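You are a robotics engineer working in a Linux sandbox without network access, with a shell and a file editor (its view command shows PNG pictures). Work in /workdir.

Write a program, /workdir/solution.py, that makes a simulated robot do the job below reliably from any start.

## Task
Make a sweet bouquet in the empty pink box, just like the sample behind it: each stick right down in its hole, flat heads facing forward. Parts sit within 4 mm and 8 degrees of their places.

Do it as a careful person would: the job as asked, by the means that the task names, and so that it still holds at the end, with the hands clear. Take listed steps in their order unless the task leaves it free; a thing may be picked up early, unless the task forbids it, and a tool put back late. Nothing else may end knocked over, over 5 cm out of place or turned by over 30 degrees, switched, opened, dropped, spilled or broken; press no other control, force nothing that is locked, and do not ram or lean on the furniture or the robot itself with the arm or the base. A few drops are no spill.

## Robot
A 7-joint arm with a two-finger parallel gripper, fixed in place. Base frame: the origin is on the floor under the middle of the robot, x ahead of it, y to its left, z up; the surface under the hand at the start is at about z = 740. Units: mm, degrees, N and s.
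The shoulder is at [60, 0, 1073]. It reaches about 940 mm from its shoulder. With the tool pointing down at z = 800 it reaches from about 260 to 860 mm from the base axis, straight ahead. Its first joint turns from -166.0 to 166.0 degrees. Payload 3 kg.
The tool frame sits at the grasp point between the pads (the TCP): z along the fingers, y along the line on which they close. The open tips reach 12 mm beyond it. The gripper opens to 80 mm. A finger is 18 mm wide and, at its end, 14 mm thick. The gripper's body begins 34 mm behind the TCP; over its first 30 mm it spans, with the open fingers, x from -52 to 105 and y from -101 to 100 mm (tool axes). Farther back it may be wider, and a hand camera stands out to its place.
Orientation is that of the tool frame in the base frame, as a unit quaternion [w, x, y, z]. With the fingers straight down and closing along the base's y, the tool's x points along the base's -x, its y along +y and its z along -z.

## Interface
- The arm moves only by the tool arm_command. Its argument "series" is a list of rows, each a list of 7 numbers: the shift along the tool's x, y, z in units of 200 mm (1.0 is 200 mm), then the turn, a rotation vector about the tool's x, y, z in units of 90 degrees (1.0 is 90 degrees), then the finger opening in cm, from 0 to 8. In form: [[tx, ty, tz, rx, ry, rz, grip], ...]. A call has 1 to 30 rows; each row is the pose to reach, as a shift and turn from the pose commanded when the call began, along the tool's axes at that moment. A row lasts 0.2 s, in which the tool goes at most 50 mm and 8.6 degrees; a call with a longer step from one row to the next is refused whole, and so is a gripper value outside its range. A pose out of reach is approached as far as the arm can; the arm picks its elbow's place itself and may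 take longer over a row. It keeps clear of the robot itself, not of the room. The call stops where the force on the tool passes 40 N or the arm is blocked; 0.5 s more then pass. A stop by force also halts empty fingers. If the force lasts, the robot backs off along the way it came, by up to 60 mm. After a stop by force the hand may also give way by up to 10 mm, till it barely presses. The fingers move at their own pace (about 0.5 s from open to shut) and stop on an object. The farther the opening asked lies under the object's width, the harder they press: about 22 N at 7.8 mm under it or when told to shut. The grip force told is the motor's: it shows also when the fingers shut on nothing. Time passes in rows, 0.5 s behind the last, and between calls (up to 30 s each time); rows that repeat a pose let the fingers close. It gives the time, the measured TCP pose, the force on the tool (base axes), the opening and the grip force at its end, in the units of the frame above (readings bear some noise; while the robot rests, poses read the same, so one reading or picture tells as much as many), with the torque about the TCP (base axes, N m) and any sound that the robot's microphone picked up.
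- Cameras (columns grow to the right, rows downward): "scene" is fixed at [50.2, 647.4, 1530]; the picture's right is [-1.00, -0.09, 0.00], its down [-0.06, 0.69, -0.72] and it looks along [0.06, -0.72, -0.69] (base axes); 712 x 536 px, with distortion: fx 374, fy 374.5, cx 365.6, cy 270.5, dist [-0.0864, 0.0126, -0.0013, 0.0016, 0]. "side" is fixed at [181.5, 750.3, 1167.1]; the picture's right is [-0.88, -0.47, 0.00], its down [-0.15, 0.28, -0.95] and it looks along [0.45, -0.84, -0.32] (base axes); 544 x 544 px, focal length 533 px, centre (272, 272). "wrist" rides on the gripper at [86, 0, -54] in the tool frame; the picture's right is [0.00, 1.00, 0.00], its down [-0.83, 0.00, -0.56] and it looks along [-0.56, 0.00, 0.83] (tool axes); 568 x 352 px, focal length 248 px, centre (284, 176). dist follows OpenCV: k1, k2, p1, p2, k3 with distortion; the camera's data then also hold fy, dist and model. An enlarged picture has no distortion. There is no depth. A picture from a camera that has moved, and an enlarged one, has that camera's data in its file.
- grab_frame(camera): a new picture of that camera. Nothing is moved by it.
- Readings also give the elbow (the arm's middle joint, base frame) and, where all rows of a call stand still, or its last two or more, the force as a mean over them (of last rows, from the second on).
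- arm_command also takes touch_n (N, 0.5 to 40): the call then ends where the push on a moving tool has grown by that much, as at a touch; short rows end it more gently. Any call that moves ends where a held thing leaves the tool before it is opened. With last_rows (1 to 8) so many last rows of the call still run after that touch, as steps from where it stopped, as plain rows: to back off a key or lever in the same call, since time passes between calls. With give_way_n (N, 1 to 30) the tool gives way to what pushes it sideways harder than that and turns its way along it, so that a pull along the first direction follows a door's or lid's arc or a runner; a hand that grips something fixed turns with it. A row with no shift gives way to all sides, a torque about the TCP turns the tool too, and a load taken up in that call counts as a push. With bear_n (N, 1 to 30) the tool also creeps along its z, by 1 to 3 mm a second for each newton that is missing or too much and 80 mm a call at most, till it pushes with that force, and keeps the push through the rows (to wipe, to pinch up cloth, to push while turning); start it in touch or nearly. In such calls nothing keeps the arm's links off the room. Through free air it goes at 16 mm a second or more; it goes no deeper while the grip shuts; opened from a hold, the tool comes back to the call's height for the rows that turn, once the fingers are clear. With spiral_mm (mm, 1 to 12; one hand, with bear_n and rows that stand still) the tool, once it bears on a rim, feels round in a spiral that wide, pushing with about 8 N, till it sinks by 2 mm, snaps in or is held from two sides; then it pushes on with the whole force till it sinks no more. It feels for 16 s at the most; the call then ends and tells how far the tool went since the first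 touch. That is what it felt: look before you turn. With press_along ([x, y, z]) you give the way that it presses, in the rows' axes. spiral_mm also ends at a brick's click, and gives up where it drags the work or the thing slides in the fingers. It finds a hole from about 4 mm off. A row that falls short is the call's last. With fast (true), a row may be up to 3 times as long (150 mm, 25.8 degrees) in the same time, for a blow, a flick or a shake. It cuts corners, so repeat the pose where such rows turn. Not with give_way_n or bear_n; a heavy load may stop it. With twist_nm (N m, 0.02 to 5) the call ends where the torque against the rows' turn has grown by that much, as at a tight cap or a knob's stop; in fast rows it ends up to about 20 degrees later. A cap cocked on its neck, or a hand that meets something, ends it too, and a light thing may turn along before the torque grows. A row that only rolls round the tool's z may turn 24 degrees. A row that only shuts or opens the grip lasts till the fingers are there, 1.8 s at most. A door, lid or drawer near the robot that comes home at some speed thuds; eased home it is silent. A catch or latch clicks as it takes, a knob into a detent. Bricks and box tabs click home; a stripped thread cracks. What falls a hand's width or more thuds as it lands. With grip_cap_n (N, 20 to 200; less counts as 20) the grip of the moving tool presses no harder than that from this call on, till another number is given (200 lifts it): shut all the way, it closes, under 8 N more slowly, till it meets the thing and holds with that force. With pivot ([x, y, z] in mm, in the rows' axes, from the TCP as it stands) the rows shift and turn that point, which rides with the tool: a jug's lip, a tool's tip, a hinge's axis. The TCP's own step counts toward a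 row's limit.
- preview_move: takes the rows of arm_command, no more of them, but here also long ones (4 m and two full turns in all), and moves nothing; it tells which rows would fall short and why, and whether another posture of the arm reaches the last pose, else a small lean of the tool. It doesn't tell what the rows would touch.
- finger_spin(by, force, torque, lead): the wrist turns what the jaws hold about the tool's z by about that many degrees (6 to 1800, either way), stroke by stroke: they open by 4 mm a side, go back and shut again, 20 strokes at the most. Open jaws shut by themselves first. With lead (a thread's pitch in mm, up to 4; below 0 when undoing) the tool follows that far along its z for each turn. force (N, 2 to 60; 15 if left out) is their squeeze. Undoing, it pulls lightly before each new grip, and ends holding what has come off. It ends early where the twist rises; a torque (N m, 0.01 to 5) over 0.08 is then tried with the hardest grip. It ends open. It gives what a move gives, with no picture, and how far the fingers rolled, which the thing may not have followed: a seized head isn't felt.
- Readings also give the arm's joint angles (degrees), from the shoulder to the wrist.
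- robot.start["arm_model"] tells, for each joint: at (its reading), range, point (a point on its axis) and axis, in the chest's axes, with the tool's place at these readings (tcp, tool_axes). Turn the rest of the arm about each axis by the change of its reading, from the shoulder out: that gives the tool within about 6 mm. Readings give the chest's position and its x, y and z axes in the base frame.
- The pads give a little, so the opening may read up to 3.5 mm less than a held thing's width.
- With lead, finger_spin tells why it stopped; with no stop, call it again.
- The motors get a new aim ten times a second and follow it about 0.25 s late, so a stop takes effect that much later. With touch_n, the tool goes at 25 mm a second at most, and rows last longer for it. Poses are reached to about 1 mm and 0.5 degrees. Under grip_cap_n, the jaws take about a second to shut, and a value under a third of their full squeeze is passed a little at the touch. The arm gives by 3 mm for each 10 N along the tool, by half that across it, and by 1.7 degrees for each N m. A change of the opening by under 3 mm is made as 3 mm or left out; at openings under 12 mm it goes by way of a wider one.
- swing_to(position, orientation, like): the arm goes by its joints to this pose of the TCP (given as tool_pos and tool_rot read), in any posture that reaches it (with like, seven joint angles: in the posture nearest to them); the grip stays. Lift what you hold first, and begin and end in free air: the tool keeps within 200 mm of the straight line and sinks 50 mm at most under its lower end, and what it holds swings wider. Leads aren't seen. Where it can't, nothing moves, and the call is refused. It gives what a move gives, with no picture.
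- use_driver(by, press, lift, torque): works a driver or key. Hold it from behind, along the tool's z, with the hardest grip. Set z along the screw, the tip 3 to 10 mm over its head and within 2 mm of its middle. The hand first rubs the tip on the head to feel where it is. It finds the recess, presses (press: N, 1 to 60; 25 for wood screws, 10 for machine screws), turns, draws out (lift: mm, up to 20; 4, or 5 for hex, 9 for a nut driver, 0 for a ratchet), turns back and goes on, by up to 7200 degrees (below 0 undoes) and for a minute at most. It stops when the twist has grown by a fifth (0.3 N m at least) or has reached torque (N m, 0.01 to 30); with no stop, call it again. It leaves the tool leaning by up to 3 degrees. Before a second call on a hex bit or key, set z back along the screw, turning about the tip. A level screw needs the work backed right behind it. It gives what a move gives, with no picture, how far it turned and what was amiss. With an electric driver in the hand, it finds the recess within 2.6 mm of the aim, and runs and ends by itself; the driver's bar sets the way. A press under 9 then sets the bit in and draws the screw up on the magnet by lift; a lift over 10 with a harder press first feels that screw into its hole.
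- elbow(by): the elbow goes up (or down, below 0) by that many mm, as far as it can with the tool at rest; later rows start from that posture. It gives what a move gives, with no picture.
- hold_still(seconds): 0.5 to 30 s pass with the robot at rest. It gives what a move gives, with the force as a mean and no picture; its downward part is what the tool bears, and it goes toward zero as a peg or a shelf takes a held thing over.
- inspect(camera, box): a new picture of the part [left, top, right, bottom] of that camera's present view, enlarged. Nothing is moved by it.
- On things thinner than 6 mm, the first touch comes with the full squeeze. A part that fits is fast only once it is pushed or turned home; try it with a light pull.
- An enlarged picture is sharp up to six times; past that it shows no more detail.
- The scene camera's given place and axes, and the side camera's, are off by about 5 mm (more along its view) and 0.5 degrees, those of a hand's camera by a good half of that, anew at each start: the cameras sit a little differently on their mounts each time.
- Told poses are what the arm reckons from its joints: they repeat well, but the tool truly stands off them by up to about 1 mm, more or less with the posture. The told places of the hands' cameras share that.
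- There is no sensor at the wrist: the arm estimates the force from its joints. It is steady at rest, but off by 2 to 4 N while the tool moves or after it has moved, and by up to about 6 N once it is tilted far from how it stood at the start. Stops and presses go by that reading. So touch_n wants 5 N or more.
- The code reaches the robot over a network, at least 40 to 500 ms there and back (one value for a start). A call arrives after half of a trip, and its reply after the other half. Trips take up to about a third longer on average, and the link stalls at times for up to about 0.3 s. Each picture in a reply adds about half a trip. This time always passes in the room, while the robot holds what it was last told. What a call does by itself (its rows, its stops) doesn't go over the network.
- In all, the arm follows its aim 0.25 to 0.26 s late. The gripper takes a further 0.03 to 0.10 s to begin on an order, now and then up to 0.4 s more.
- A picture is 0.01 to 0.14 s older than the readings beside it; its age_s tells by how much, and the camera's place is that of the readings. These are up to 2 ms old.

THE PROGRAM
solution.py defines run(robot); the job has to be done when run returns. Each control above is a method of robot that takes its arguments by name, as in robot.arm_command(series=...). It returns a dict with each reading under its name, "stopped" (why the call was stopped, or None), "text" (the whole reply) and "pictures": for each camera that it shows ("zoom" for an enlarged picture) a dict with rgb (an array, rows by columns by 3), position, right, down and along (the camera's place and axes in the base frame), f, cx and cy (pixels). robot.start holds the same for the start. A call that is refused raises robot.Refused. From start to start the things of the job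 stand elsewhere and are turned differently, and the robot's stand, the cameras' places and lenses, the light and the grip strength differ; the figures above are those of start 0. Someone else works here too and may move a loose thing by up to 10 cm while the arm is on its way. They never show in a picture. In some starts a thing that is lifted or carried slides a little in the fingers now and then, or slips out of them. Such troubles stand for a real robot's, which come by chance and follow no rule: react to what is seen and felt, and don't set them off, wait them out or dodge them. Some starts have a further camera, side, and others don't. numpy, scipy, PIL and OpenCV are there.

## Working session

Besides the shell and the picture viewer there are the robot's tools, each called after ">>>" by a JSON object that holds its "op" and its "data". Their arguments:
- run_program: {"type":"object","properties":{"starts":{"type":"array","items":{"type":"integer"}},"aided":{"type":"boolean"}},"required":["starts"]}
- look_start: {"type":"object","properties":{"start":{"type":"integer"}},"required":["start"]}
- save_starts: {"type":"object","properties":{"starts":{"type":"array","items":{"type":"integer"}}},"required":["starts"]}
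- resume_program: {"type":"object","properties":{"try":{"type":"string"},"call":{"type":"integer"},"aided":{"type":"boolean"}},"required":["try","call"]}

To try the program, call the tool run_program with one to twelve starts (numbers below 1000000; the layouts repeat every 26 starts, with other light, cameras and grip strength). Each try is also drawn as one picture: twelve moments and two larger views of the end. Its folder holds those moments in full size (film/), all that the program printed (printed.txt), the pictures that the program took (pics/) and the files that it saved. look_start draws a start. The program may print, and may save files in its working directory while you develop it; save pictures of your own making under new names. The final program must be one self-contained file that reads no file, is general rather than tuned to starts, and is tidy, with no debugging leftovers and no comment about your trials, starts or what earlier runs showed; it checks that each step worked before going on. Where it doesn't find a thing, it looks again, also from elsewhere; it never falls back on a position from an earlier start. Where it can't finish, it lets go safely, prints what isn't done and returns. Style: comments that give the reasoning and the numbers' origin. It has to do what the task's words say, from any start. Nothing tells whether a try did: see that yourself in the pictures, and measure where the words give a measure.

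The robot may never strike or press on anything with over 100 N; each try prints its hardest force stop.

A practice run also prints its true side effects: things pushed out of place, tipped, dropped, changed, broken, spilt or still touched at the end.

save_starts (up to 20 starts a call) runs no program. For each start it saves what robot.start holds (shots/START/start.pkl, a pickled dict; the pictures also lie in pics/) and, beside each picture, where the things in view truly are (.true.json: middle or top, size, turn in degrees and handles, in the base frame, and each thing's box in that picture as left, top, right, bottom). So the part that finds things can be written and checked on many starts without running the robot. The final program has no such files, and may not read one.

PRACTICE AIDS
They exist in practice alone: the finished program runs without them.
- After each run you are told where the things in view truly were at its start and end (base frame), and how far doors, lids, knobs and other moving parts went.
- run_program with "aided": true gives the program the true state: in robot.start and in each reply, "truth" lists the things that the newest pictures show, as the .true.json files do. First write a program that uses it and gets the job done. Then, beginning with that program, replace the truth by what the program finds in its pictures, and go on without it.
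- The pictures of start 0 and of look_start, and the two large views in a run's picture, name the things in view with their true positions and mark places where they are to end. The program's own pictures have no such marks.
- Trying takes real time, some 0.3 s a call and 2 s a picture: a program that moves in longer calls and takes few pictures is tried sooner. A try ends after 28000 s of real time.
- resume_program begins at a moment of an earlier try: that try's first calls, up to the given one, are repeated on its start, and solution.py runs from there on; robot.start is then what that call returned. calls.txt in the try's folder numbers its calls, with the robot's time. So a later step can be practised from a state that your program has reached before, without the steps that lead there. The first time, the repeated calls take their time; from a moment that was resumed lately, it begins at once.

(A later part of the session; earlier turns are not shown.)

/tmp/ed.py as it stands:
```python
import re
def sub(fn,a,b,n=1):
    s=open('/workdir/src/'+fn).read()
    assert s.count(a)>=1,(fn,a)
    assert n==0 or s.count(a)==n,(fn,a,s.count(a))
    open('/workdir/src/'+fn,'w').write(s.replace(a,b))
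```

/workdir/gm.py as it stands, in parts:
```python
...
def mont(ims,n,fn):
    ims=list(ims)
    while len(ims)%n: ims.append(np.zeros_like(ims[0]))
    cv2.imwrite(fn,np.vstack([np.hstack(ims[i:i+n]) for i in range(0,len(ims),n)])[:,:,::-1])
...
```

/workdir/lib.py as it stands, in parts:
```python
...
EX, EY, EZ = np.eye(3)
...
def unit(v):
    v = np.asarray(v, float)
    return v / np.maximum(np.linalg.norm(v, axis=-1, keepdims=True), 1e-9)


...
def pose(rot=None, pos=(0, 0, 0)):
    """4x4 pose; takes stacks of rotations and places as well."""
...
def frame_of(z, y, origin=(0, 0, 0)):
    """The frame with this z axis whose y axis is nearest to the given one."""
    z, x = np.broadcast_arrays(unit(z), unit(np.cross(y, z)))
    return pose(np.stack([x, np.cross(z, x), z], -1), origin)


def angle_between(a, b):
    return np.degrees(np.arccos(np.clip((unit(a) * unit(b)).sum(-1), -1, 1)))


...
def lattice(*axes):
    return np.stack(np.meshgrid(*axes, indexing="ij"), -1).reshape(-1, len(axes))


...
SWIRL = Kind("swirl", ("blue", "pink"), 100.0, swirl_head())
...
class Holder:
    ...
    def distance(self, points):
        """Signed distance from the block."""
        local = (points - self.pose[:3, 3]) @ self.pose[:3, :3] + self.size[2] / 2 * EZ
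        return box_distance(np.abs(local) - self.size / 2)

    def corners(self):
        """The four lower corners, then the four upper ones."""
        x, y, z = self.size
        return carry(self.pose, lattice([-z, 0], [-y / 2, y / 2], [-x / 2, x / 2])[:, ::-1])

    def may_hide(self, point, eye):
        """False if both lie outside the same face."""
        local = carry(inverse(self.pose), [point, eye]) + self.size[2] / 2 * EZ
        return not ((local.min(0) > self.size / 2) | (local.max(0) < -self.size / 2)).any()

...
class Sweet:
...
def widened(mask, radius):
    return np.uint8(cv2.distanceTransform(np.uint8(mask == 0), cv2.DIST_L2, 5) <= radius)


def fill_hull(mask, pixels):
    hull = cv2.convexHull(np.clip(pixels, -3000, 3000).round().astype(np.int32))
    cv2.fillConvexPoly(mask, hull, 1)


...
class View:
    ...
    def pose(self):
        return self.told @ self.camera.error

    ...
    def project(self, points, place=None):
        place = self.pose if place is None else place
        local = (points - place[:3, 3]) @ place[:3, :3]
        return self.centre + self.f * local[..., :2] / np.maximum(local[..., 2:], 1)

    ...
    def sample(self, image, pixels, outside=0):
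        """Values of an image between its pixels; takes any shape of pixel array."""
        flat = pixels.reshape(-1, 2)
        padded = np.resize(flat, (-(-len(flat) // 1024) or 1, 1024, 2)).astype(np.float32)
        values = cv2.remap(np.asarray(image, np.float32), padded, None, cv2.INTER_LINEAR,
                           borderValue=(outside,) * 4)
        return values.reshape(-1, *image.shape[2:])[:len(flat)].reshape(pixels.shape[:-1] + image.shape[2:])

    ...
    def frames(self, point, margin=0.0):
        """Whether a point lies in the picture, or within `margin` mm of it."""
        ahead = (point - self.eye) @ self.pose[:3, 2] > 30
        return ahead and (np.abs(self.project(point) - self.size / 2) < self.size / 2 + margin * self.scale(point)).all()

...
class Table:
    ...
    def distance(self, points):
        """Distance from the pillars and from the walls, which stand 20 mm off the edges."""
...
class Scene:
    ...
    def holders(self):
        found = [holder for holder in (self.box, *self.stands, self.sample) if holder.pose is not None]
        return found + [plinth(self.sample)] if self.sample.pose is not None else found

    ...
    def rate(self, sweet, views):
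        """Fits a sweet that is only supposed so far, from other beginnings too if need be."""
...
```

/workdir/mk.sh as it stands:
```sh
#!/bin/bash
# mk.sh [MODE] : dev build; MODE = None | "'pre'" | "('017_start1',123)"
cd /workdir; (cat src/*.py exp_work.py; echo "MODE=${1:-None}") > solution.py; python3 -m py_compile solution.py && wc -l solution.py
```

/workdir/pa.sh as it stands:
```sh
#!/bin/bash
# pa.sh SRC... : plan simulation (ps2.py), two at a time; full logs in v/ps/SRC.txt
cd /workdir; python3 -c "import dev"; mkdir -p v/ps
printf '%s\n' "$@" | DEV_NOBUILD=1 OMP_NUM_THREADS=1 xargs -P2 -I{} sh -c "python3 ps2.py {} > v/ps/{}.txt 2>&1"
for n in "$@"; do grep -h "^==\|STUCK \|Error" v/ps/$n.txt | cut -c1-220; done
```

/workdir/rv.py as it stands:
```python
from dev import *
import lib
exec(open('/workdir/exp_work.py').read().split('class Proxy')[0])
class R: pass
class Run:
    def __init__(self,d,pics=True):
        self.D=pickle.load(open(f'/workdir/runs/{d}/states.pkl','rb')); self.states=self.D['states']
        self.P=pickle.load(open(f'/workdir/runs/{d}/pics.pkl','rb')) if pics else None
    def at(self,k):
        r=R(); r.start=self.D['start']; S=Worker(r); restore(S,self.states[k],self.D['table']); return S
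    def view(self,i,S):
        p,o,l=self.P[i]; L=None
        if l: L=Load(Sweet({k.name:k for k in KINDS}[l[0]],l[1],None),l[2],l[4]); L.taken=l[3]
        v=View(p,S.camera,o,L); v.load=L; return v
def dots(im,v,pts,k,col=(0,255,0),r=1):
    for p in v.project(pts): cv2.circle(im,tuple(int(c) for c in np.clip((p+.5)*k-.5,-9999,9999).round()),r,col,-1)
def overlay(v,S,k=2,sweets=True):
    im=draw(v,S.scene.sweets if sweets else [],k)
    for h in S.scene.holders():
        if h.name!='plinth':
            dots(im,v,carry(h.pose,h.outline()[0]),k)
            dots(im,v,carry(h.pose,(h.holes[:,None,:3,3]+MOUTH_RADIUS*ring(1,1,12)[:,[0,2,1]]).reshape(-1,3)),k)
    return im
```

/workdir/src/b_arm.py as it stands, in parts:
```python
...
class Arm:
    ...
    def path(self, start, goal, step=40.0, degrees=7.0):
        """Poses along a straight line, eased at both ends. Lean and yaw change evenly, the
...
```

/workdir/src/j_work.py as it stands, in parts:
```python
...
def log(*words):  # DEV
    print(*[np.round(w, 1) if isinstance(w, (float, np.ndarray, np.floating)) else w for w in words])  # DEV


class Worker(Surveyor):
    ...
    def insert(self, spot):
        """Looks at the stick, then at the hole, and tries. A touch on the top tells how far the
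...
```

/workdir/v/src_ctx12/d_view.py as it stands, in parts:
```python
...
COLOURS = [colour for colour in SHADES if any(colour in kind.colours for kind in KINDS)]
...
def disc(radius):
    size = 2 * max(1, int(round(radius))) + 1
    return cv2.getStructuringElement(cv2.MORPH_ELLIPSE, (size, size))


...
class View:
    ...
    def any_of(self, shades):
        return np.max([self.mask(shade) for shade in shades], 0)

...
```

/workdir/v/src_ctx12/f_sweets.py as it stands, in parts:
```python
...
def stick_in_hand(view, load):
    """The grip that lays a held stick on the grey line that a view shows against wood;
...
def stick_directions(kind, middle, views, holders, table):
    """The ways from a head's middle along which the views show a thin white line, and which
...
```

```bash
cd /workdir && cat > near.py <<'E'
"""near.py RUN STATE NAME : pictures near a loose sweet"""
from rv import *
R_=Run(sys.argv[1]); k=int(sys.argv[2]); S=R_.at(k)
s=[s for s in S.scene.sweets if not s.holder and sys.argv[3] in str(s)][0]; c=s.pose[:3,3]; print(s.pose.round(2))
L=[]
for i in range(R_.states[k]['pics']+3):
    p=R_.P[i][0]; d=np.linalg.norm(np.array(p['position'])-c); a=angle_between(np.array(p['along']),c-np.array(p['position']))
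    if a<30 and p['f']/d>1.2: L.append(i)
print(L); mont([overlay(R_.view(i,S),S,1) for i in L[:2]+L[-4:]],2)
E
python3 near.py 039_start162 10 "blue swirl"; grep -n "def stick_directions" -A32 src/f_sweets.py
```

```text
[[  0.9   0.3  -0.2 377.4]
 [ -0.2   0.2  -1.  637.6]
 [ -0.3   0.9   0.2 788.5]
 [  0.    0.    0.    1. ]]
[29, 30, 73]
262:def stick_directions(kind, middle, views, holders, table):
263-    """The ways from a head's middle along which the views show a thin white line, and which
264-    do not lead through the table or a block's side: the best three, 10 degrees apart or more."""
265-    azimuth, slant = np.radians(lattice(np.arange(0, 360, 3), np.arange(-84, 45, 4))).T
266-    ways = np.c_[np.cos(slant) * np.cos(azimuth), np.cos(slant) * np.sin(azimuth), np.sin(slant)]
267-    points = middle + ways[:, None] * np.linspace(kind.neck + 6, kind.reach - 3, 12)[:, None]
268-    possible = points[:, -1, 2] > table.z - 5
269-    for holder in holders:
270-        possible &= (holder.distance(points).min(1) > -4) | (ways[:, 2] < -0.7)
271-    ways, points, hits, seen = ways[possible], points[possible], 0, 0
272-    for view in views:
273-        if view.frames(middle, 30):
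274-            scale = view.scale(middle)
275-            lines = cv2.morphologyEx(-view.tone[..., 1], cv2.MORPH_TOPHAT, disc(4 * scale + 1))
276-            lines = cv2.GaussianBlur(np.clip(lines * 5, 0, 1) * (1 - view.any_of(COLOURS)), (0, 0), 1.5 * scale)
277-            blind = view.hidden.copy()
278-            for holder in holders:
279-                if holder.may_hide(middle, view.eye):
280-                    fill_hull(blind, view.project(holder.corners()))
281-            pixels = view.project(points)
282-            shown = view.sample(widened(blind, 2 * scale), pixels, outside=1) < 0.5
283-            hits, seen = hits + shown * view.sample(lines, pixels), seen + shown
284-    score, found = np.sqrt(hits / (seen + 0.5) + np.zeros(points.shape[:2])).sum(1), []
285-    while len(found) < 3 and score.max(initial=0) > 0:
286-        found.append(ways[score.argmax()])
287-        score[angle_between(ways, found[-1]) < 10] = 0
288-    return found
```

View /workdir/v/a.png

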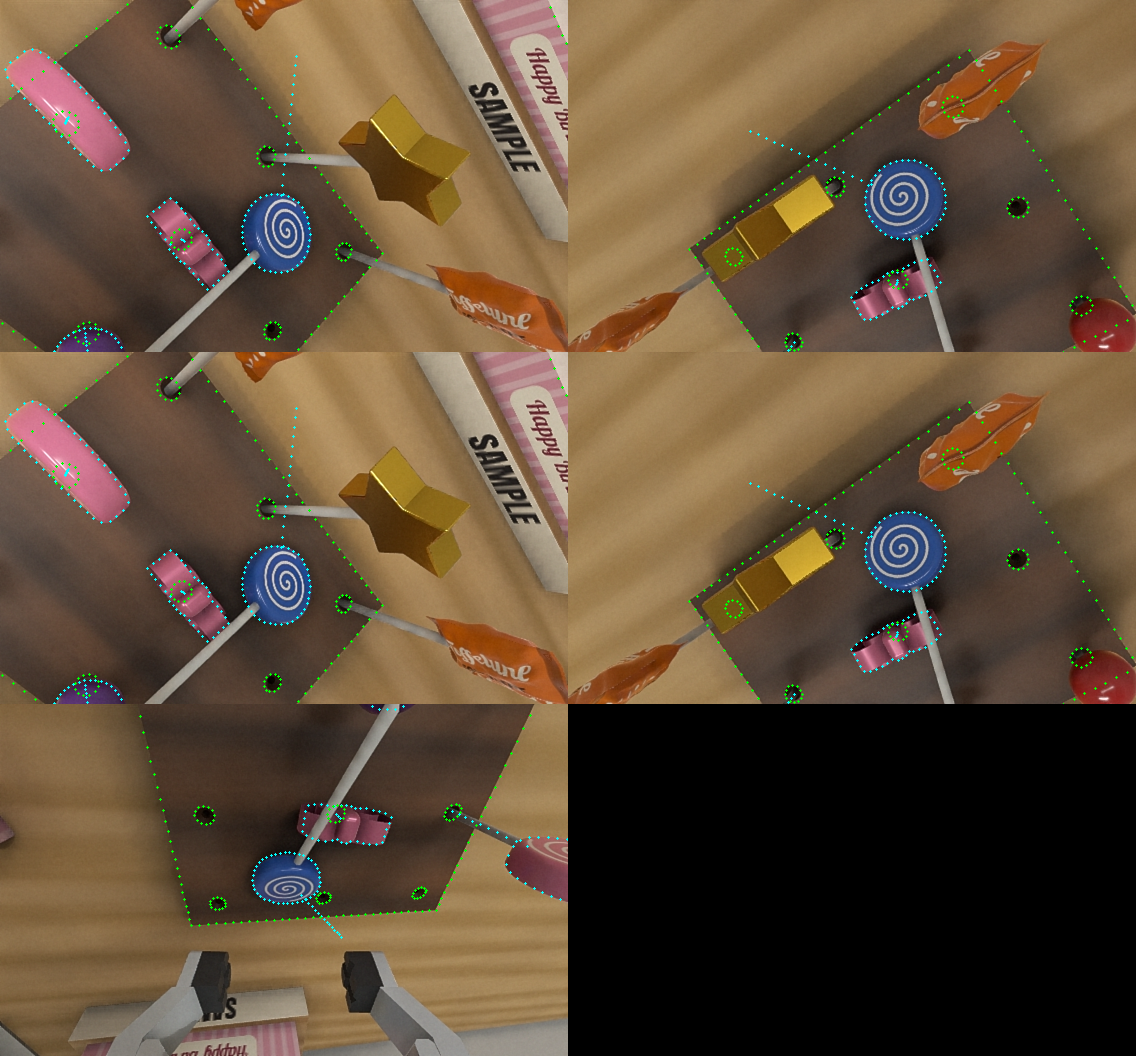

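```bash
cd /workdir && sed -n 1,168p src/f_sweets.py; sed -n '/^class View/,/def project/p' src/d_view.py; cat > /tmp/t5.py <<'E'
import sys; sys.path.insert(0,'/workdir')
from rv import *
R_=Run('039_start162'); S=R_.at(0); sc=S.scene
s=[s for s in sc.sweets if not s.holder and str(s)=='blue swirl'][0]; sc.sweets.remove(s)
V=[R_.view(i,S) for i in range(31)]; m=s.pose[:3,3]
true=unit(np.array([347,620,806])-m); print('true',true)
for w in stick_directions(SWIRL,m,V,sc.holders(),sc.table)+[true]:
    c=Sweet(SWIRL,'blue',frame_of(-w,EZ,m)); q=sc.rate(c,V); print(w,q,-c.pose[:3,2])
ims=[]
for v in V[29:31]:
    scale=v.scale(m); lines = cv2.morphologyEx(-v.tone[..., 1], cv2.MORPH_TOPHAT, disc(4 * scale + 1))
    lines = cv2.GaussianBlur(np.clip(lines * 5, 0, 1) * (1 - v.any_of(COLOURS)), (0, 0), 1.5 * scale)
    ims+=[np.repeat((np.clip(x,0,1)*255).astype(np.uint8)[...,None],3,2) for x in (lines,-v.tone[...,1]+.3)]
mont(ims,2)
E
python3 /tmp/t5.py
```

```text
# ---------------------------------------------------------------- finding the sweets

def blind_spots(view, sweet, others, holders):
    """Where a view tells nothing of a sweet: what lies before it, and what looks like it."""
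    blind = view.hidden.copy()
    middle = sweet.pose[:3, 3]
    for other in others:
        nearer = np.linalg.norm(other.pose[:3, 3] - view.eye) < np.linalg.norm(middle - view.eye)
        if other is not sweet and (nearer or alike(other.colour, sweet.colour)):
            fill_hull(blind, view.project(carry(other.pose, other.kind.head)))
    for holder in holders:
        if holder.may_hide(middle, view.eye):
            fill_hull(blind, view.project(holder.corners()))
        elif sweet.colour == "pink":
            blind |= stripes(view, holder)
        if sweet.shade() == "ribbon" and holder.shade == "dark":
            block = np.zeros_like(blind)
            fill_hull(block, view.project(holder.corners()))
            blind |= block > widened(view.mask("pink"), 3 * view.scale(middle))
    return cv2.dilate(blind, disc(2))


def stripes(view, holder):
    """The pink sides of a bouquet box in a view."""
    block, top = np.zeros((2,) + view.hidden.shape, np.uint8)
    if holder.shade == "white":
        fill_hull(block, view.project(holder.corners()))
        fill_hull(top, view.project(holder.corners()[4:]))
    return np.uint8(block > top)


def colour_share(sweet, views, blinds=None):
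    """The share of the head that shows its colour, and how many views' worth of it is seen."""
    points = carry(sweet.pose, 0.75 * sweet.kind.head)
    hits = seen = 0
    for view, blind in zip(views, blinds or [view.hidden for view in views]):
        if view.frames(sweet.pose[:3, 3], 20):
            pixels = view.project(points)
            clear = view.sample(blind, pixels, outside=1) < 0.5
            seen += clear.mean()
            hits += (clear * view.sample(view.patch(sweet.shade(), view.scale(sweet.pose[:3, 3])), pixels)).mean()
    return hits / max(seen, 0.01), seen


def colour_around(sweet, views, blinds):
    """The share of a head's surroundings that has its colour too, as on a cloth."""
    hits = seen = 0
    for view, blind in zip(views, blinds):
        inner, outer = blind.copy(), np.zeros_like(blind)
        fill_hull(inner, view.project(carry(sweet.pose, 1.3 * sweet.kind.head)))
        fill_hull(outer, view.project(carry(sweet.pose, 2 * sweet.kind.head)))
        hits, seen = hits + view.mask(sweet.colour)[outer > inner].sum(), seen + (outer > inner).sum()
    return hits / max(seen, 1)


def head_outline(view, sweet):
    """Points of the head that make its outline in a view, and the outward normals there."""
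    hulls = []
    for part in sweet.kind.parts:
        pixels = view.project(carry(sweet.pose, part))
        order = cv2.convexHull(pixels.astype(np.float32), returnPoints=False)[:, 0]
        order = np.append(order, order[0])
        sides = np.diff(pixels[order], axis=0)
        hulls.append((part[order], pixels[order[1:]], unit(sides[:, ::-1] * [1, -1]), sides))
    found = []
    for points, _, normals, sides in hulls:
        lengths = np.r_[0, np.cumsum(np.linalg.norm(sides, axis=1))]
        along = np.linspace(0, lengths[-1], 80 // (len(hulls) + 1), endpoint=False)
        points = np.stack([np.interp(along, lengths, column) for column in points.T], 1)
        normals = normals[np.clip(np.searchsorted(lengths, along, "right") - 1, 0, len(normals) - 1)]
        beyond = view.project(carry(sweet.pose, points)) + 2 * normals
        outer = np.all([((beyond[:, None] - ends) * out).sum(-1).max(1) > 0 for _, ends, out, _ in hulls], 0)
        found.append((points[outer], normals[outer]))
    return [np.vstack(column) for column in zip(*found)]


def last_of(profiles, offsets):
    """Where profiles best fit a step from one down to nothing, and whether they do."""
    sums = np.cumsum(profiles - 0.5, axis=1)
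    last = sums.argmax(1)
    return offsets[last] + (offsets[1] - offsets[0]) / 2, (sums.max(1) > 0.4) & (sums.max(1) > sums[:, -1] + 0.4)


def head_edges(view, sweet, blind, reach):
    """The sharpest steps of colour near the head's outline that have none of its colour just
    beyond them. The colour itself may end up to 3 mm sooner, where the rim is glossy."""
    points, normals = head_outline(view, sweet)
    pixels = view.project(carry(sweet.pose, points))
    scale = view.scale(sweet.pose[:3, 3])
    band = int(2 * max(3 * scale, 2))
    own, offsets = view.across(view.patch(sweet.shade(), scale), pixels, normals, reach * scale + 1 + band / 2)
    steps = np.linalg.norm(slope(view.across(view.log, pixels, normals, offsets[-1])[0]), axis=-1)
    sums = np.cumsum(own, axis=1) / band
    within, beyond = sums[:, band:-band] - sums[:, :-2 * band], sums[:, 2 * band:] - sums[:, band:-band]
    scores = np.sqrt(steps[:, band:-band]) * (0.3 + np.minimum(within, 0.4)) * np.minimum(1.2 - beyond, 1)
    shift, strength = peaks(scores, offsets[band:-band])
    found = pixels + shift[:, None] * normals
    clear = view.sample(blind, pixels, outside=1) < 0.5
    good = clear & (strength > 0.07) & (view.sample(blind, found, outside=1) < 0.5)
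    return points[good], found[good], normals[good], clear.sum()


def stick_edges(view, sweet, blind, reach):
    """Points on the stick's middle line: between two edges that face each other at the
    stick's width. The last is the tip, with its normal along the stick, if that is seen."""
    kind = sweet.kind
    end = kind.reach - (HOLE_DEPTH + 4 if sweet.holder else -reach - 5)
    heights = -np.arange(kind.neck + 3, max(end, kind.neck + 4), 1.0)
    places = carry(sweet.pose, heights[:, None] * EZ)
    pixels, scale = view.project(places), view.scale(places)
    along = view.project(places - sweet.pose[:3, 2]) - pixels
    normals = unit(along[:, ::-1] * [1, -1])
    blue, offsets = view.across(view.log[..., 2], pixels, normals, (reach + 4) * scale.max())
    rise = slope(ndimage.uniform_filter1d(blue, 3, axis=0))
    rows, columns = np.indices(rise.shape)
    half = 2 * np.maximum(0.9 * STICK_RADIUS * scale, 1.3)[:, None]
    left, right = (ndimage.map_coordinates(rise, [rows, columns + side * half], order=1) for side in (-1, 1))
    paired = (np.abs(left - right) - np.abs(left + right)) * (np.abs(offsets) < reach * scale[:, None] + 1)
    shift, strength = peaks(ndimage.uniform_filter1d(paired, 5, axis=0), offsets)
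    cover = blind.copy()
    fill_hull(cover, view.project(carry(sweet.pose, 1.1 * kind.head)))
    clear = (view.sample(cover, pixels, outside=1) < 0.5) & (np.linalg.norm(along, axis=1) > 0.3 * scale)
    body = clear & (heights > 3 - kind.reach) & (rows[:, 0] % 3 == 0)
    good = body & (strength > 0.02)
    found = [heights[good, None] * EZ, (pixels + shift[:, None] * normals)[good], normals[good]]
    near = heights < reach + 8 - kind.reach
    if not sweet.holder and good.sum() >= 3 and clear[near].all():
        line = paired[near][:, np.abs(offsets - np.median(shift[good][-6:])) < 1.1].max(1)
        (height,), (sure,) = last_of(np.clip(line / np.median(strength[good][-6:]), 0, 1)[None], heights[near])
        if sure:
            tip = kind.tip, view.project(carry(sweet.pose, height * EZ)), unit(along[-1])
            found = [np.vstack([column] + 4 * [row]) for column, row in zip(found, tip)]
    return (*found, body.sum())


def fit_sweet(sweet, views, blinds, anchor, leeway, reaches=(6, 4, 2.5, 2)):
    """Fits a sweet to its outlines. It is expected within `leeway` (three in mm, three in
    degrees) of its present pose, along and about the axes of the frame `anchor`. Gives the
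    shares of the head's outline and of the stick that are found where they should be."""
    start, x = inverse(anchor) @ sweet.pose, np.zeros(7)
    leeway = np.r_[leeway, 0.5]         # the last: by how many pixels a colour may spread
    near = list(zip(views, blinds))

    def placed(x):
        return anchor @ pose(turn(x[3:6]), x[:3]) @ start

    def misses(x, found, spread):
        place = placed(x)
        return np.concatenate([[]] + [
            (((view.project(carry(place, points)) - pixels) * normals).sum(1) + spread) / view.scale(place[:3, 3])
            for (view, _), (points, pixels, normals, _) in zip(near, found)])

    for reach in reaches:
        heads = [head_edges(view, sweet, blind, reach) for view, blind in near]
        sticks = [stick_edges(view, sweet, blind, reach) for view, blind in near]

        def cost(x):
            """Outlines share their faults, so each point counts as if it were good to 2 mm."""
            off = np.r_[misses(x, heads, x[6]), misses(x, sticks, 0)] / (reach / 4)
            return np.r_[np.sign(off) * np.sqrt(np.log1p(off ** 2)) * reach / 8, x / leeway]

        x = least_squares(cost, x, max_nfev=15).x
        sweet.pose = placed(x)
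    return [(np.abs(misses(x, found, spread)) < 1.3).sum() / max(sum(edges[3] for edges in found), 1)
            for found, spread in ((heads, x[6]), (sticks, 0))]

class View:
    def __init__(self, picture, camera, opening, load=None):
        self.camera, self.rgb, self.f = camera, picture["rgb"], picture["f"]
        axes = np.array([picture["right"], picture["down"], picture["along"]]).T
        self.told = pose(Rotation.from_matrix(axes).as_matrix(), picture["position"])
        self.tool = self.told @ inverse(MOUNT)
        self.centre = np.array([picture["cx"], picture["cy"]]) - 0.5     # pixels count from 0
        self.size = np.array(self.rgb.shape[1::-1])
        self.hidden = np.zeros(self.rgb.shape[:2], np.uint8)
        for box, side in itertools.product(FINGER, (-1, 1)):
            corners = (box_points([box], 99) + opening / 2 * EY) * (1, side, 1)
            fill_hull(self.hidden, self.project(carry(self.tool, corners)))
        self.fingers = self.hidden.copy()
        if load:
            kind = load.sweet.kind
            for part in (1.2 * kind.head, lattice([-4, 4], [-4, 4], [0, -kind.reach - 3])):
                fill_hull(self.hidden, self.project(carry(self.tool @ load.grip, part)))
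        self.log = np.log(cv2.GaussianBlur(self.rgb.astype(np.float32), (0, 0), 0.8) + 8)
        red, green, blue = np.moveaxis(self.log, -1, 0)
        tone = np.dstack([red - green, green - blue, self.log.max(-1)])
        # wood is the commonest warm colour; only its brightness changes between pictures
        middle, spread = ((0.27, 0.45), (0.15, 0.2)) if camera.wood is None else (camera.wood[:2], 0.08)
        woody = (np.abs(tone[..., :2] - middle) < spread).all(-1)
        if camera.wood is None:
            camera.wood = np.median(tone[woody], 0) if woody.any() else np.array([*middle, 5.0])
        light = np.median(tone[woody, 2]) if woody.mean() > 0.05 else camera.wood[2]
        self.tone = tone - np.array([*camera.wood[:2], light], np.float32)
        self.masks = {}

    @property
    def pose(self):
        return self.told @ self.camera.error

    @property
    def eye(self):
        return self.pose[:3, 3]

    def project(self, points, place=None):
true [-0.8 -0.4  0.4]
[0.1 0.7 0.7] 0.19759932059794663 [-0.   1.   0.2]
[0.1 0.8 0.5] 0.27936594226334976 [ 0.2  0.9 -0.3]
[0.2 0.9 0.3] 0.2938091696491935 [ 0.2  0.9 -0.3]
[-0.8 -0.4  0.4] 0.7905664159067022 [-0.8 -0.5  0.4]
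```

View /workdir/v/a.png

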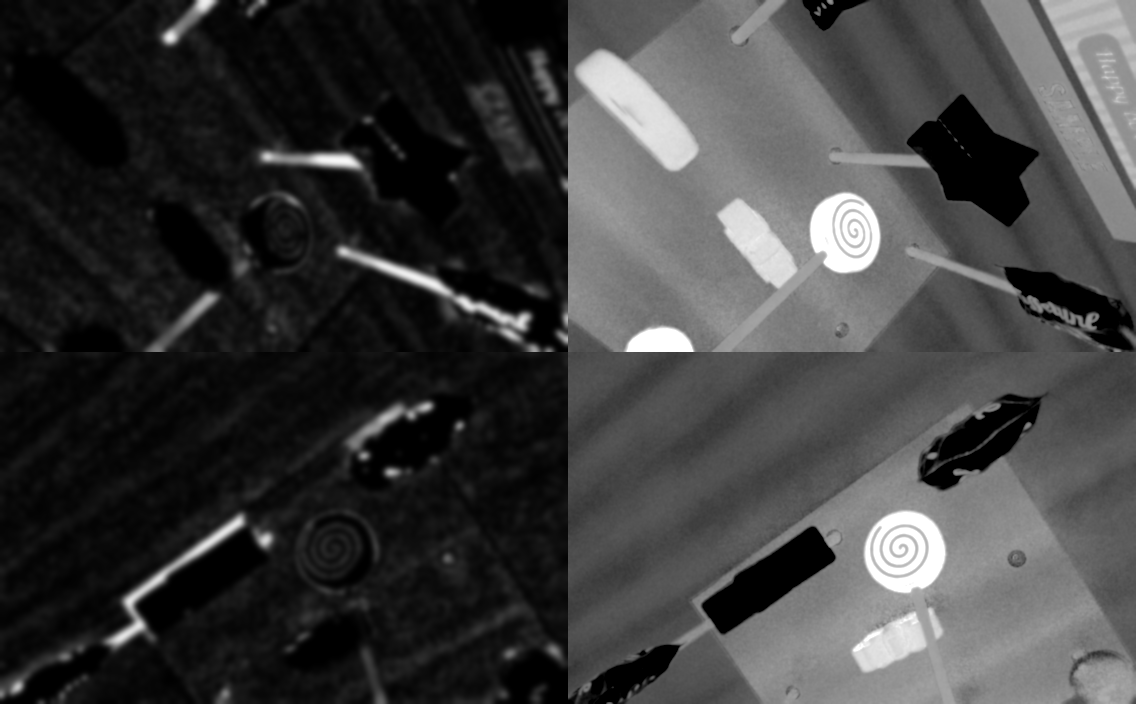

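```bash
cd /workdir && cat > /tmp/t6.py <<'E'
import sys; sys.path.insert(0,'/workdir')
from rv import *
def sd(kind, middle, views, holders, table):
    azimuth, slant = np.radians(lattice(np.arange(0, 360, 3), np.arange(-84, 45, 4))).T
    ways = np.c_[np.cos(slant) * np.cos(azimuth), np.cos(slant) * np.sin(azimuth), np.sin(slant)]
    points = middle + ways[:, None] * np.linspace(kind.neck + 6, kind.reach - 3, 12)[:, None]
    possible = points[:, -1, 2] > table.z - 5
    for holder in holders:
        possible &= (holder.distance(points).min(1) > -4) | (ways[:, 2] < -0.7)
    ways, points, hits, seen = ways[possible], points[possible], 0, 0
    for view in views:
        if view.frames(middle, 30):
            scale = view.scale(middle)
            a,b = (cv2.morphologyEx(x, cv2.MORPH_TOPHAT, disc(4 * scale + 1)) for x in (-5*view.tone[..., 1],2.5*view.log[...,2]))
            Ls=[cv2.GaussianBlur(np.clip(l, 0, 1) * (1 - view.any_of(COLOURS)), (0, 0), 1.5 * scale) for l in (a,b,(a+b)/2)]
            blind = view.hidden.copy()
            for holder in holders:
                if holder.may_hide(middle, view.eye):
                    fill_hull(blind, view.project(holder.corners()))
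            pixels = view.project(points)
            shown = view.sample(widened(blind, 2 * scale), pixels, outside=1) < 0.5
            hits, seen = hits + shown * np.array([view.sample(l, pixels) for l in Ls]), seen + shown
    return ways,np.sqrt(hits / (seen + 0.5)).sum(-1)
for d in sorted(glob.glob('runs/03[4-9]*/pics.pkl')):
    d=d.split('/')[1]
    if d[:3]=='038': continue
    R_=Run(d); S=R_.at(0); sc=S.scene; V=[R_.view(i,S) for i in range(R_.states[0]['pics'])]
    for s in [s for s in sc.sweets if not s.holder]:
        m=s.pose[:3,3]; true=-s.pose[:3,2]
        if d=='039_start162' and str(s)=='blue swirl': true=unit(np.array([347,620,806])-m)
        w,sc_=sd(s.kind,m,V,sc.holders(),sc.table); a=angle_between(w,true)
        print(d,s,m.round(),round(s.quality,2),[f'{x[a<8].max(initial=0):.1f}/{x[a>20].max():.1f}' for x in sc_],flush=True)
E
timeout 570 python3 /tmp/t6.py
```

```text
035_start139 blue swirl [477. 623. 783.] 0.82 ['10.3/6.4', '11.2/7.4', '11.1/7.3']
035_start139 orange toffee [641. 563. 748.] 0.76 ['11.0/5.9', '11.1/6.0', '11.1/6.0']
035_start139 orange toffee [795. 352. 748.] 0.72 ['10.0/5.3', '10.1/5.2', '10.1/5.3']
035_start139 blue swirl [798. 314. 747.] 0.67 ['10.9/5.7', '11.2/6.0', '11.1/5.9']
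035_start154 pink swirl [722. 484. 747.] 0.87 ['11.1/6.5', '11.3/6.7', '11.2/6.6']
035_start154 red ball [586. 143. 754.] 0.77 ['11.0/7.2', '11.0/7.3', '11.1/7.3']
035_start154 yellow ball [706. 126. 754.] 0.78 ['10.8/7.0', '11.0/7.2', '10.9/7.1']
035_start154 orange toffee [802. 216. 751.] 0.81 ['10.1/5.7', '10.8/5.9', '10.7/5.8']
035_start154 orange toffee [353. 804. 748.] 0.65 ['9.6/6.1', '9.4/6.0', '9.5/6.1']
035_start154 pink bow [240. 784. 753.] 0.4 ['10.0/7.8', '10.5/8.5', '10.4/8.3']
037_start158 pink swirl [704. 476. 749.] 0.91 ['10.9/6.3', '10.6/6.0', '10.8/6.2']
037_start158 orange toffee [ 752. -320.  747.] 0.83 ['9.9/7.3', '10.1/7.3', '10.0/7.3']
037_start158 orange toffee [601. 347. 809.] 0.73 ['8.4/5.7', '10.9/6.5', '10.7/6.3']
037_start158 orange toffee [736. 274. 747.] 0.76 ['10.6/6.6', '10.4/6.9', '10.6/6.8']
037_start158 yellow ball [ 411. -260.  753.] 0.66 ['10.8/7.0', '10.8/7.1', '10.8/7.1']
037_start159 blue swirl [783. 428. 746.] 0.85 ['10.9/6.4', '11.0/6.6', '11.0/6.6']
037_start159 pink swirl [745. 250. 782.] 0.94 ['11.0/6.9', '11.0/7.0', '11.0/6.9']
037_start159 yellow ball [547.  68. 754.] 0.75 ['11.3/7.2', '11.3/7.2', '11.3/7.2']
037_start159 orange toffee [809. 218. 747.] 0.73 ['10.5/7.1', '10.5/7.1', '10.6/7.1']
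037_start163 red ball [672. 168. 753.] 0.76 ['10.2/7.2', '10.4/7.4', '10.3/7.3']
037_start163 yellow ball [590. 201. 753.] 0.72 ['10.5/7.1', '10.6/7.4', '10.6/7.4']
037_start163 orange toffee [401. 700. 747.] 0.74 ['9.6/6.0', '10.1/6.9', '10.1/6.6']
037_start163 blue swirl [685. 354. 840.] 0.61 ['5.0/4.2', '4.9/4.2', '5.0/4.2']
037_start163 orange toffee [170. 803. 747.] 0.58 ['9.4/5.6', '9.5/5.8', '9.5/5.7']
037_start164 blue swirl [352. 682. 783.] 0.82 ['9.0/5.2', '10.9/6.4', '10.7/6.2']
037_start164 red ball [719. 190. 754.] 0.8 ['11.2/7.3', '11.2/7.3', '11.2/7.3']
037_start164 blue swirl [662. 497. 747.] 0.75 ['10.3/5.6', '10.7/6.3', '10.7/6.1']
037_start164 orange toffee [493. 720. 748.] 0.82 ['11.1/6.2', '11.1/6.2', '11.2/6.2']
037_start169 pink swirl [ 690. -529.  746.] 0.83 ['10.9/6.9', '10.9/7.1', '11.0/7.1']
037_start169 pink swirl [615. 351. 746.] 0.92 ['10.5/6.4', '10.4/6.6', '10.5/6.6']
037_start169 blue swirl [ 671. -357.  797.] 0.77 ['9.9/7.0', '9.9/7.0', '10.0/7.0']
037_start169 orange toffee [ 756. -308.  747.] 0.81 ['10.8/6.6', '10.8/6.4', '10.8/6.5']
037_start169 yellow ball [ 360. -378.  754.] 0.7 ['11.3/7.8', '11.4/7.8', '11.4/7.8']
037_start177 pink swirl [687. 319. 782.] 0.98 ['11.2/6.5', '11.5/6.6', '11.5/6.6']
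037_start177 blue swirl [536. 461. 746.] 0.71 ['9.3/5.4', '10.6/6.5', '10.3/6.2']
037_start177 yellow ball [622. 172. 754.] 0.77 ['11.1/7.3', '11.1/7.2', '11.2/7.3']
037_start177 orange toffee [356. 767. 747.] 0.79 ['10.8/7.1', '11.2/7.4', '11.1/7.3']
037_start177 red ball [544. 226. 754.] 0.71 ['10.9/7.3', '11.2/7.4', '11.2/7.4']
037_start177 orange toffee [659. 555. 747.] 0.78 ['9.8/5.6', '10.7/6.1', '10.5/5.9']
039_start157 red ball [ 501. -208.  754.] 0.72 ['10.8/6.3', '11.0/6.5', '11.0/6.4']
039_start157 blue swirl [628. 201. 747.] 0.75 ['10.4/6.2', '11.0/6.7', '10.8/6.6']
039_start157 yellow ball [ 395. -311.  754.] 0.66 ['11.2/6.9', '11.3/6.9', '11.3/6.9']
039_start160 orange toffee [713. 307. 748.] 0.76 ['11.0/7.2', '11.0/7.6', '11.0/7.5']
039_start160 blue swirl [ 724. -291.  747.] 0.74 ['7.7/5.3', '8.9/6.2', '8.5/5.9']
039_start160 yellow ball [ 442. -135.  754.] 0.68 ['11.0/7.4', '11.2/7.3', '11.2/7.4']
039_start160 orange toffee [805. -71. 748.] 0.69 ['10.0/6.0', '10.0/5.9', '10.0/6.0']
039_start161 pink swirl [762. 490. 746.] 0.8 ['10.2/6.0', '10.1/6.1', '10.2/6.1']
039_start161 red ball [616. 237. 754.] 0.72 ['11.2/7.1', '11.2/7.0', '11.2/7.0']
039_start161 yellow ball [751. 226. 754.] 0.72 ['10.8/7.8', '11.1/7.9', '11.0/7.8']
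039_start162 pink swirl [732. 320. 746.] 0.83 ['10.7/6.1', '10.5/6.3', '10.7/6.3']
039_start162 yellow ball [747.  84. 753.] 0.81 ['11.1/7.7', '11.0/7.6', '11.1/7.6']
039_start162 blue swirl [377. 638. 789.] 0.28 ['4.1/4.7', '10.8/5.8', '10.0/5.4']
039_start165 blue swirl [476. 623. 782.] 0.93 ['10.7/6.3', '11.1/6.7', '11.2/6.6']
039_start165 orange toffee [795. 352. 747.] 0.77 ['10.0/5.7', '9.8/5.6', '9.9/5.6']
039_start165 orange toffee [640. 563. 747.] 0.8 ['11.2/6.0', '11.0/5.7', '11.1/5.8']
039_start165 blue swirl [798. 314. 746.] 0.76 ['11.0/6.2', '11.0/6.2', '11.0/6.2']
039_start167 blue swirl [657. 342. 746.] 0.75 ['10.1/5.6', '10.5/6.0', '10.4/5.9']
039_start167 orange toffee [484. 611. 747.] 0.8 ['11.0/5.4', '11.0/5.4', '11.1/5.5']
039_start167 yellow ball [641.  20. 754.] 0.65 ['10.9/7.7', '11.0/7.9', '10.9/7.9']
039_start167 orange toffee [876. 231. 747.] 0.73 ['9.2/5.8', '9.6/6.0', '9.5/5.9']
039_start167 pink swirl [864. 187. 761.] 0.52 ['9.8/8.2', '9.7/7.9', '9.8/8.1']
```

```bash
cd /workdir && python3 - <<'E'
from ed import *
sub('f_sweets.py','''            lines = cv2.morphologyEx(-view.tone[..., 1], cv2.MORPH_TOPHAT, disc(4 * scale + 1))
            lines = cv2.GaussianBlur(np.clip(lines * 5, 0, 1)''','''            lines = cv2.morphologyEx(view.log[..., 2], cv2.MORPH_TOPHAT, disc(4 * scale + 1))     # woods are dark in blue
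            lines = cv2.GaussianBlur(np.clip(lines * 2.5, 0, 1)''')
E
cat > /tmp/t7.py <<'E'
import sys; sys.path.insert(0,'/workdir')
from rv import *
ims=[]
for d in sorted(glob.glob('runs/039*/pics.pkl')):
    d=d.split('/')[1]; R_=Run(d); S=R_.at(0)
    for k in range(len(R_.states)-1):
        I=[i for i in range(R_.states[k]['pics'],R_.states[k+1]['pics']) if R_.P[i][2]]
        if len(I)>=2:
            v=R_.view(I[0],S)
            if stick_in_hand(v,v.load) is None:
                im=v.rgb.copy(); cv2.putText(im,f'{d} {k} {I[0]}',(5,20),0,.6,(255,255,255),2); ims.append(im)
print(len(ims)); mont(ims[:20],4,scale=.62)
E
python3 /tmp/t7.py
```

```text
22
```

View /workdir/v/a.png

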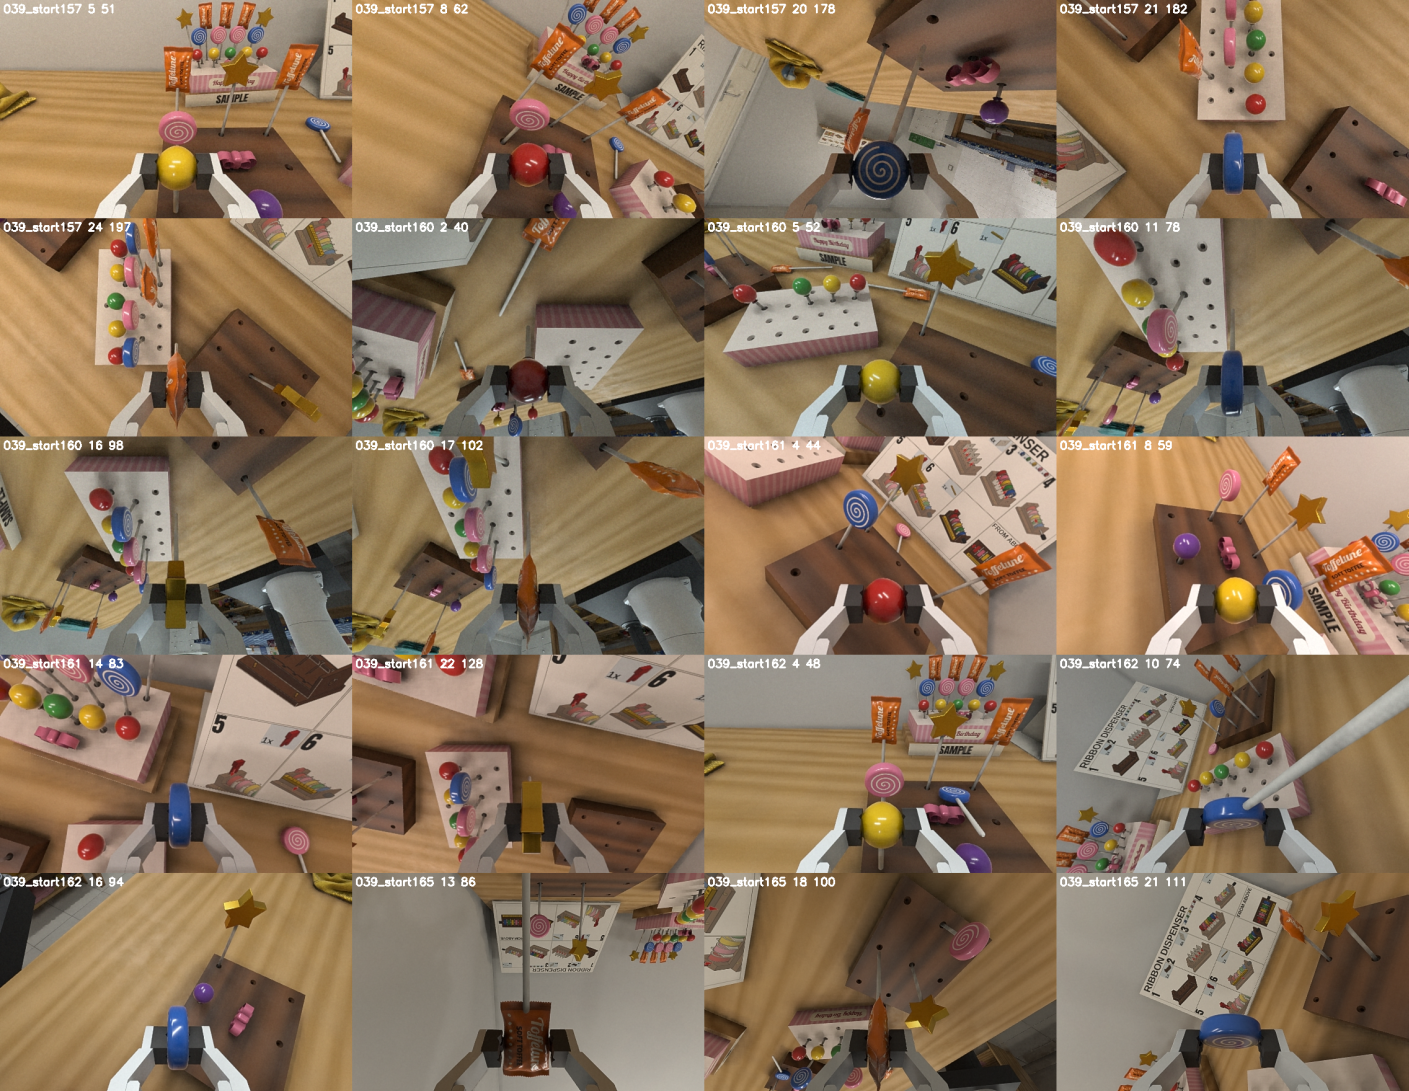

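```bash
cd /workdir
./mk.sh
```

```text
2899 solution.py
```

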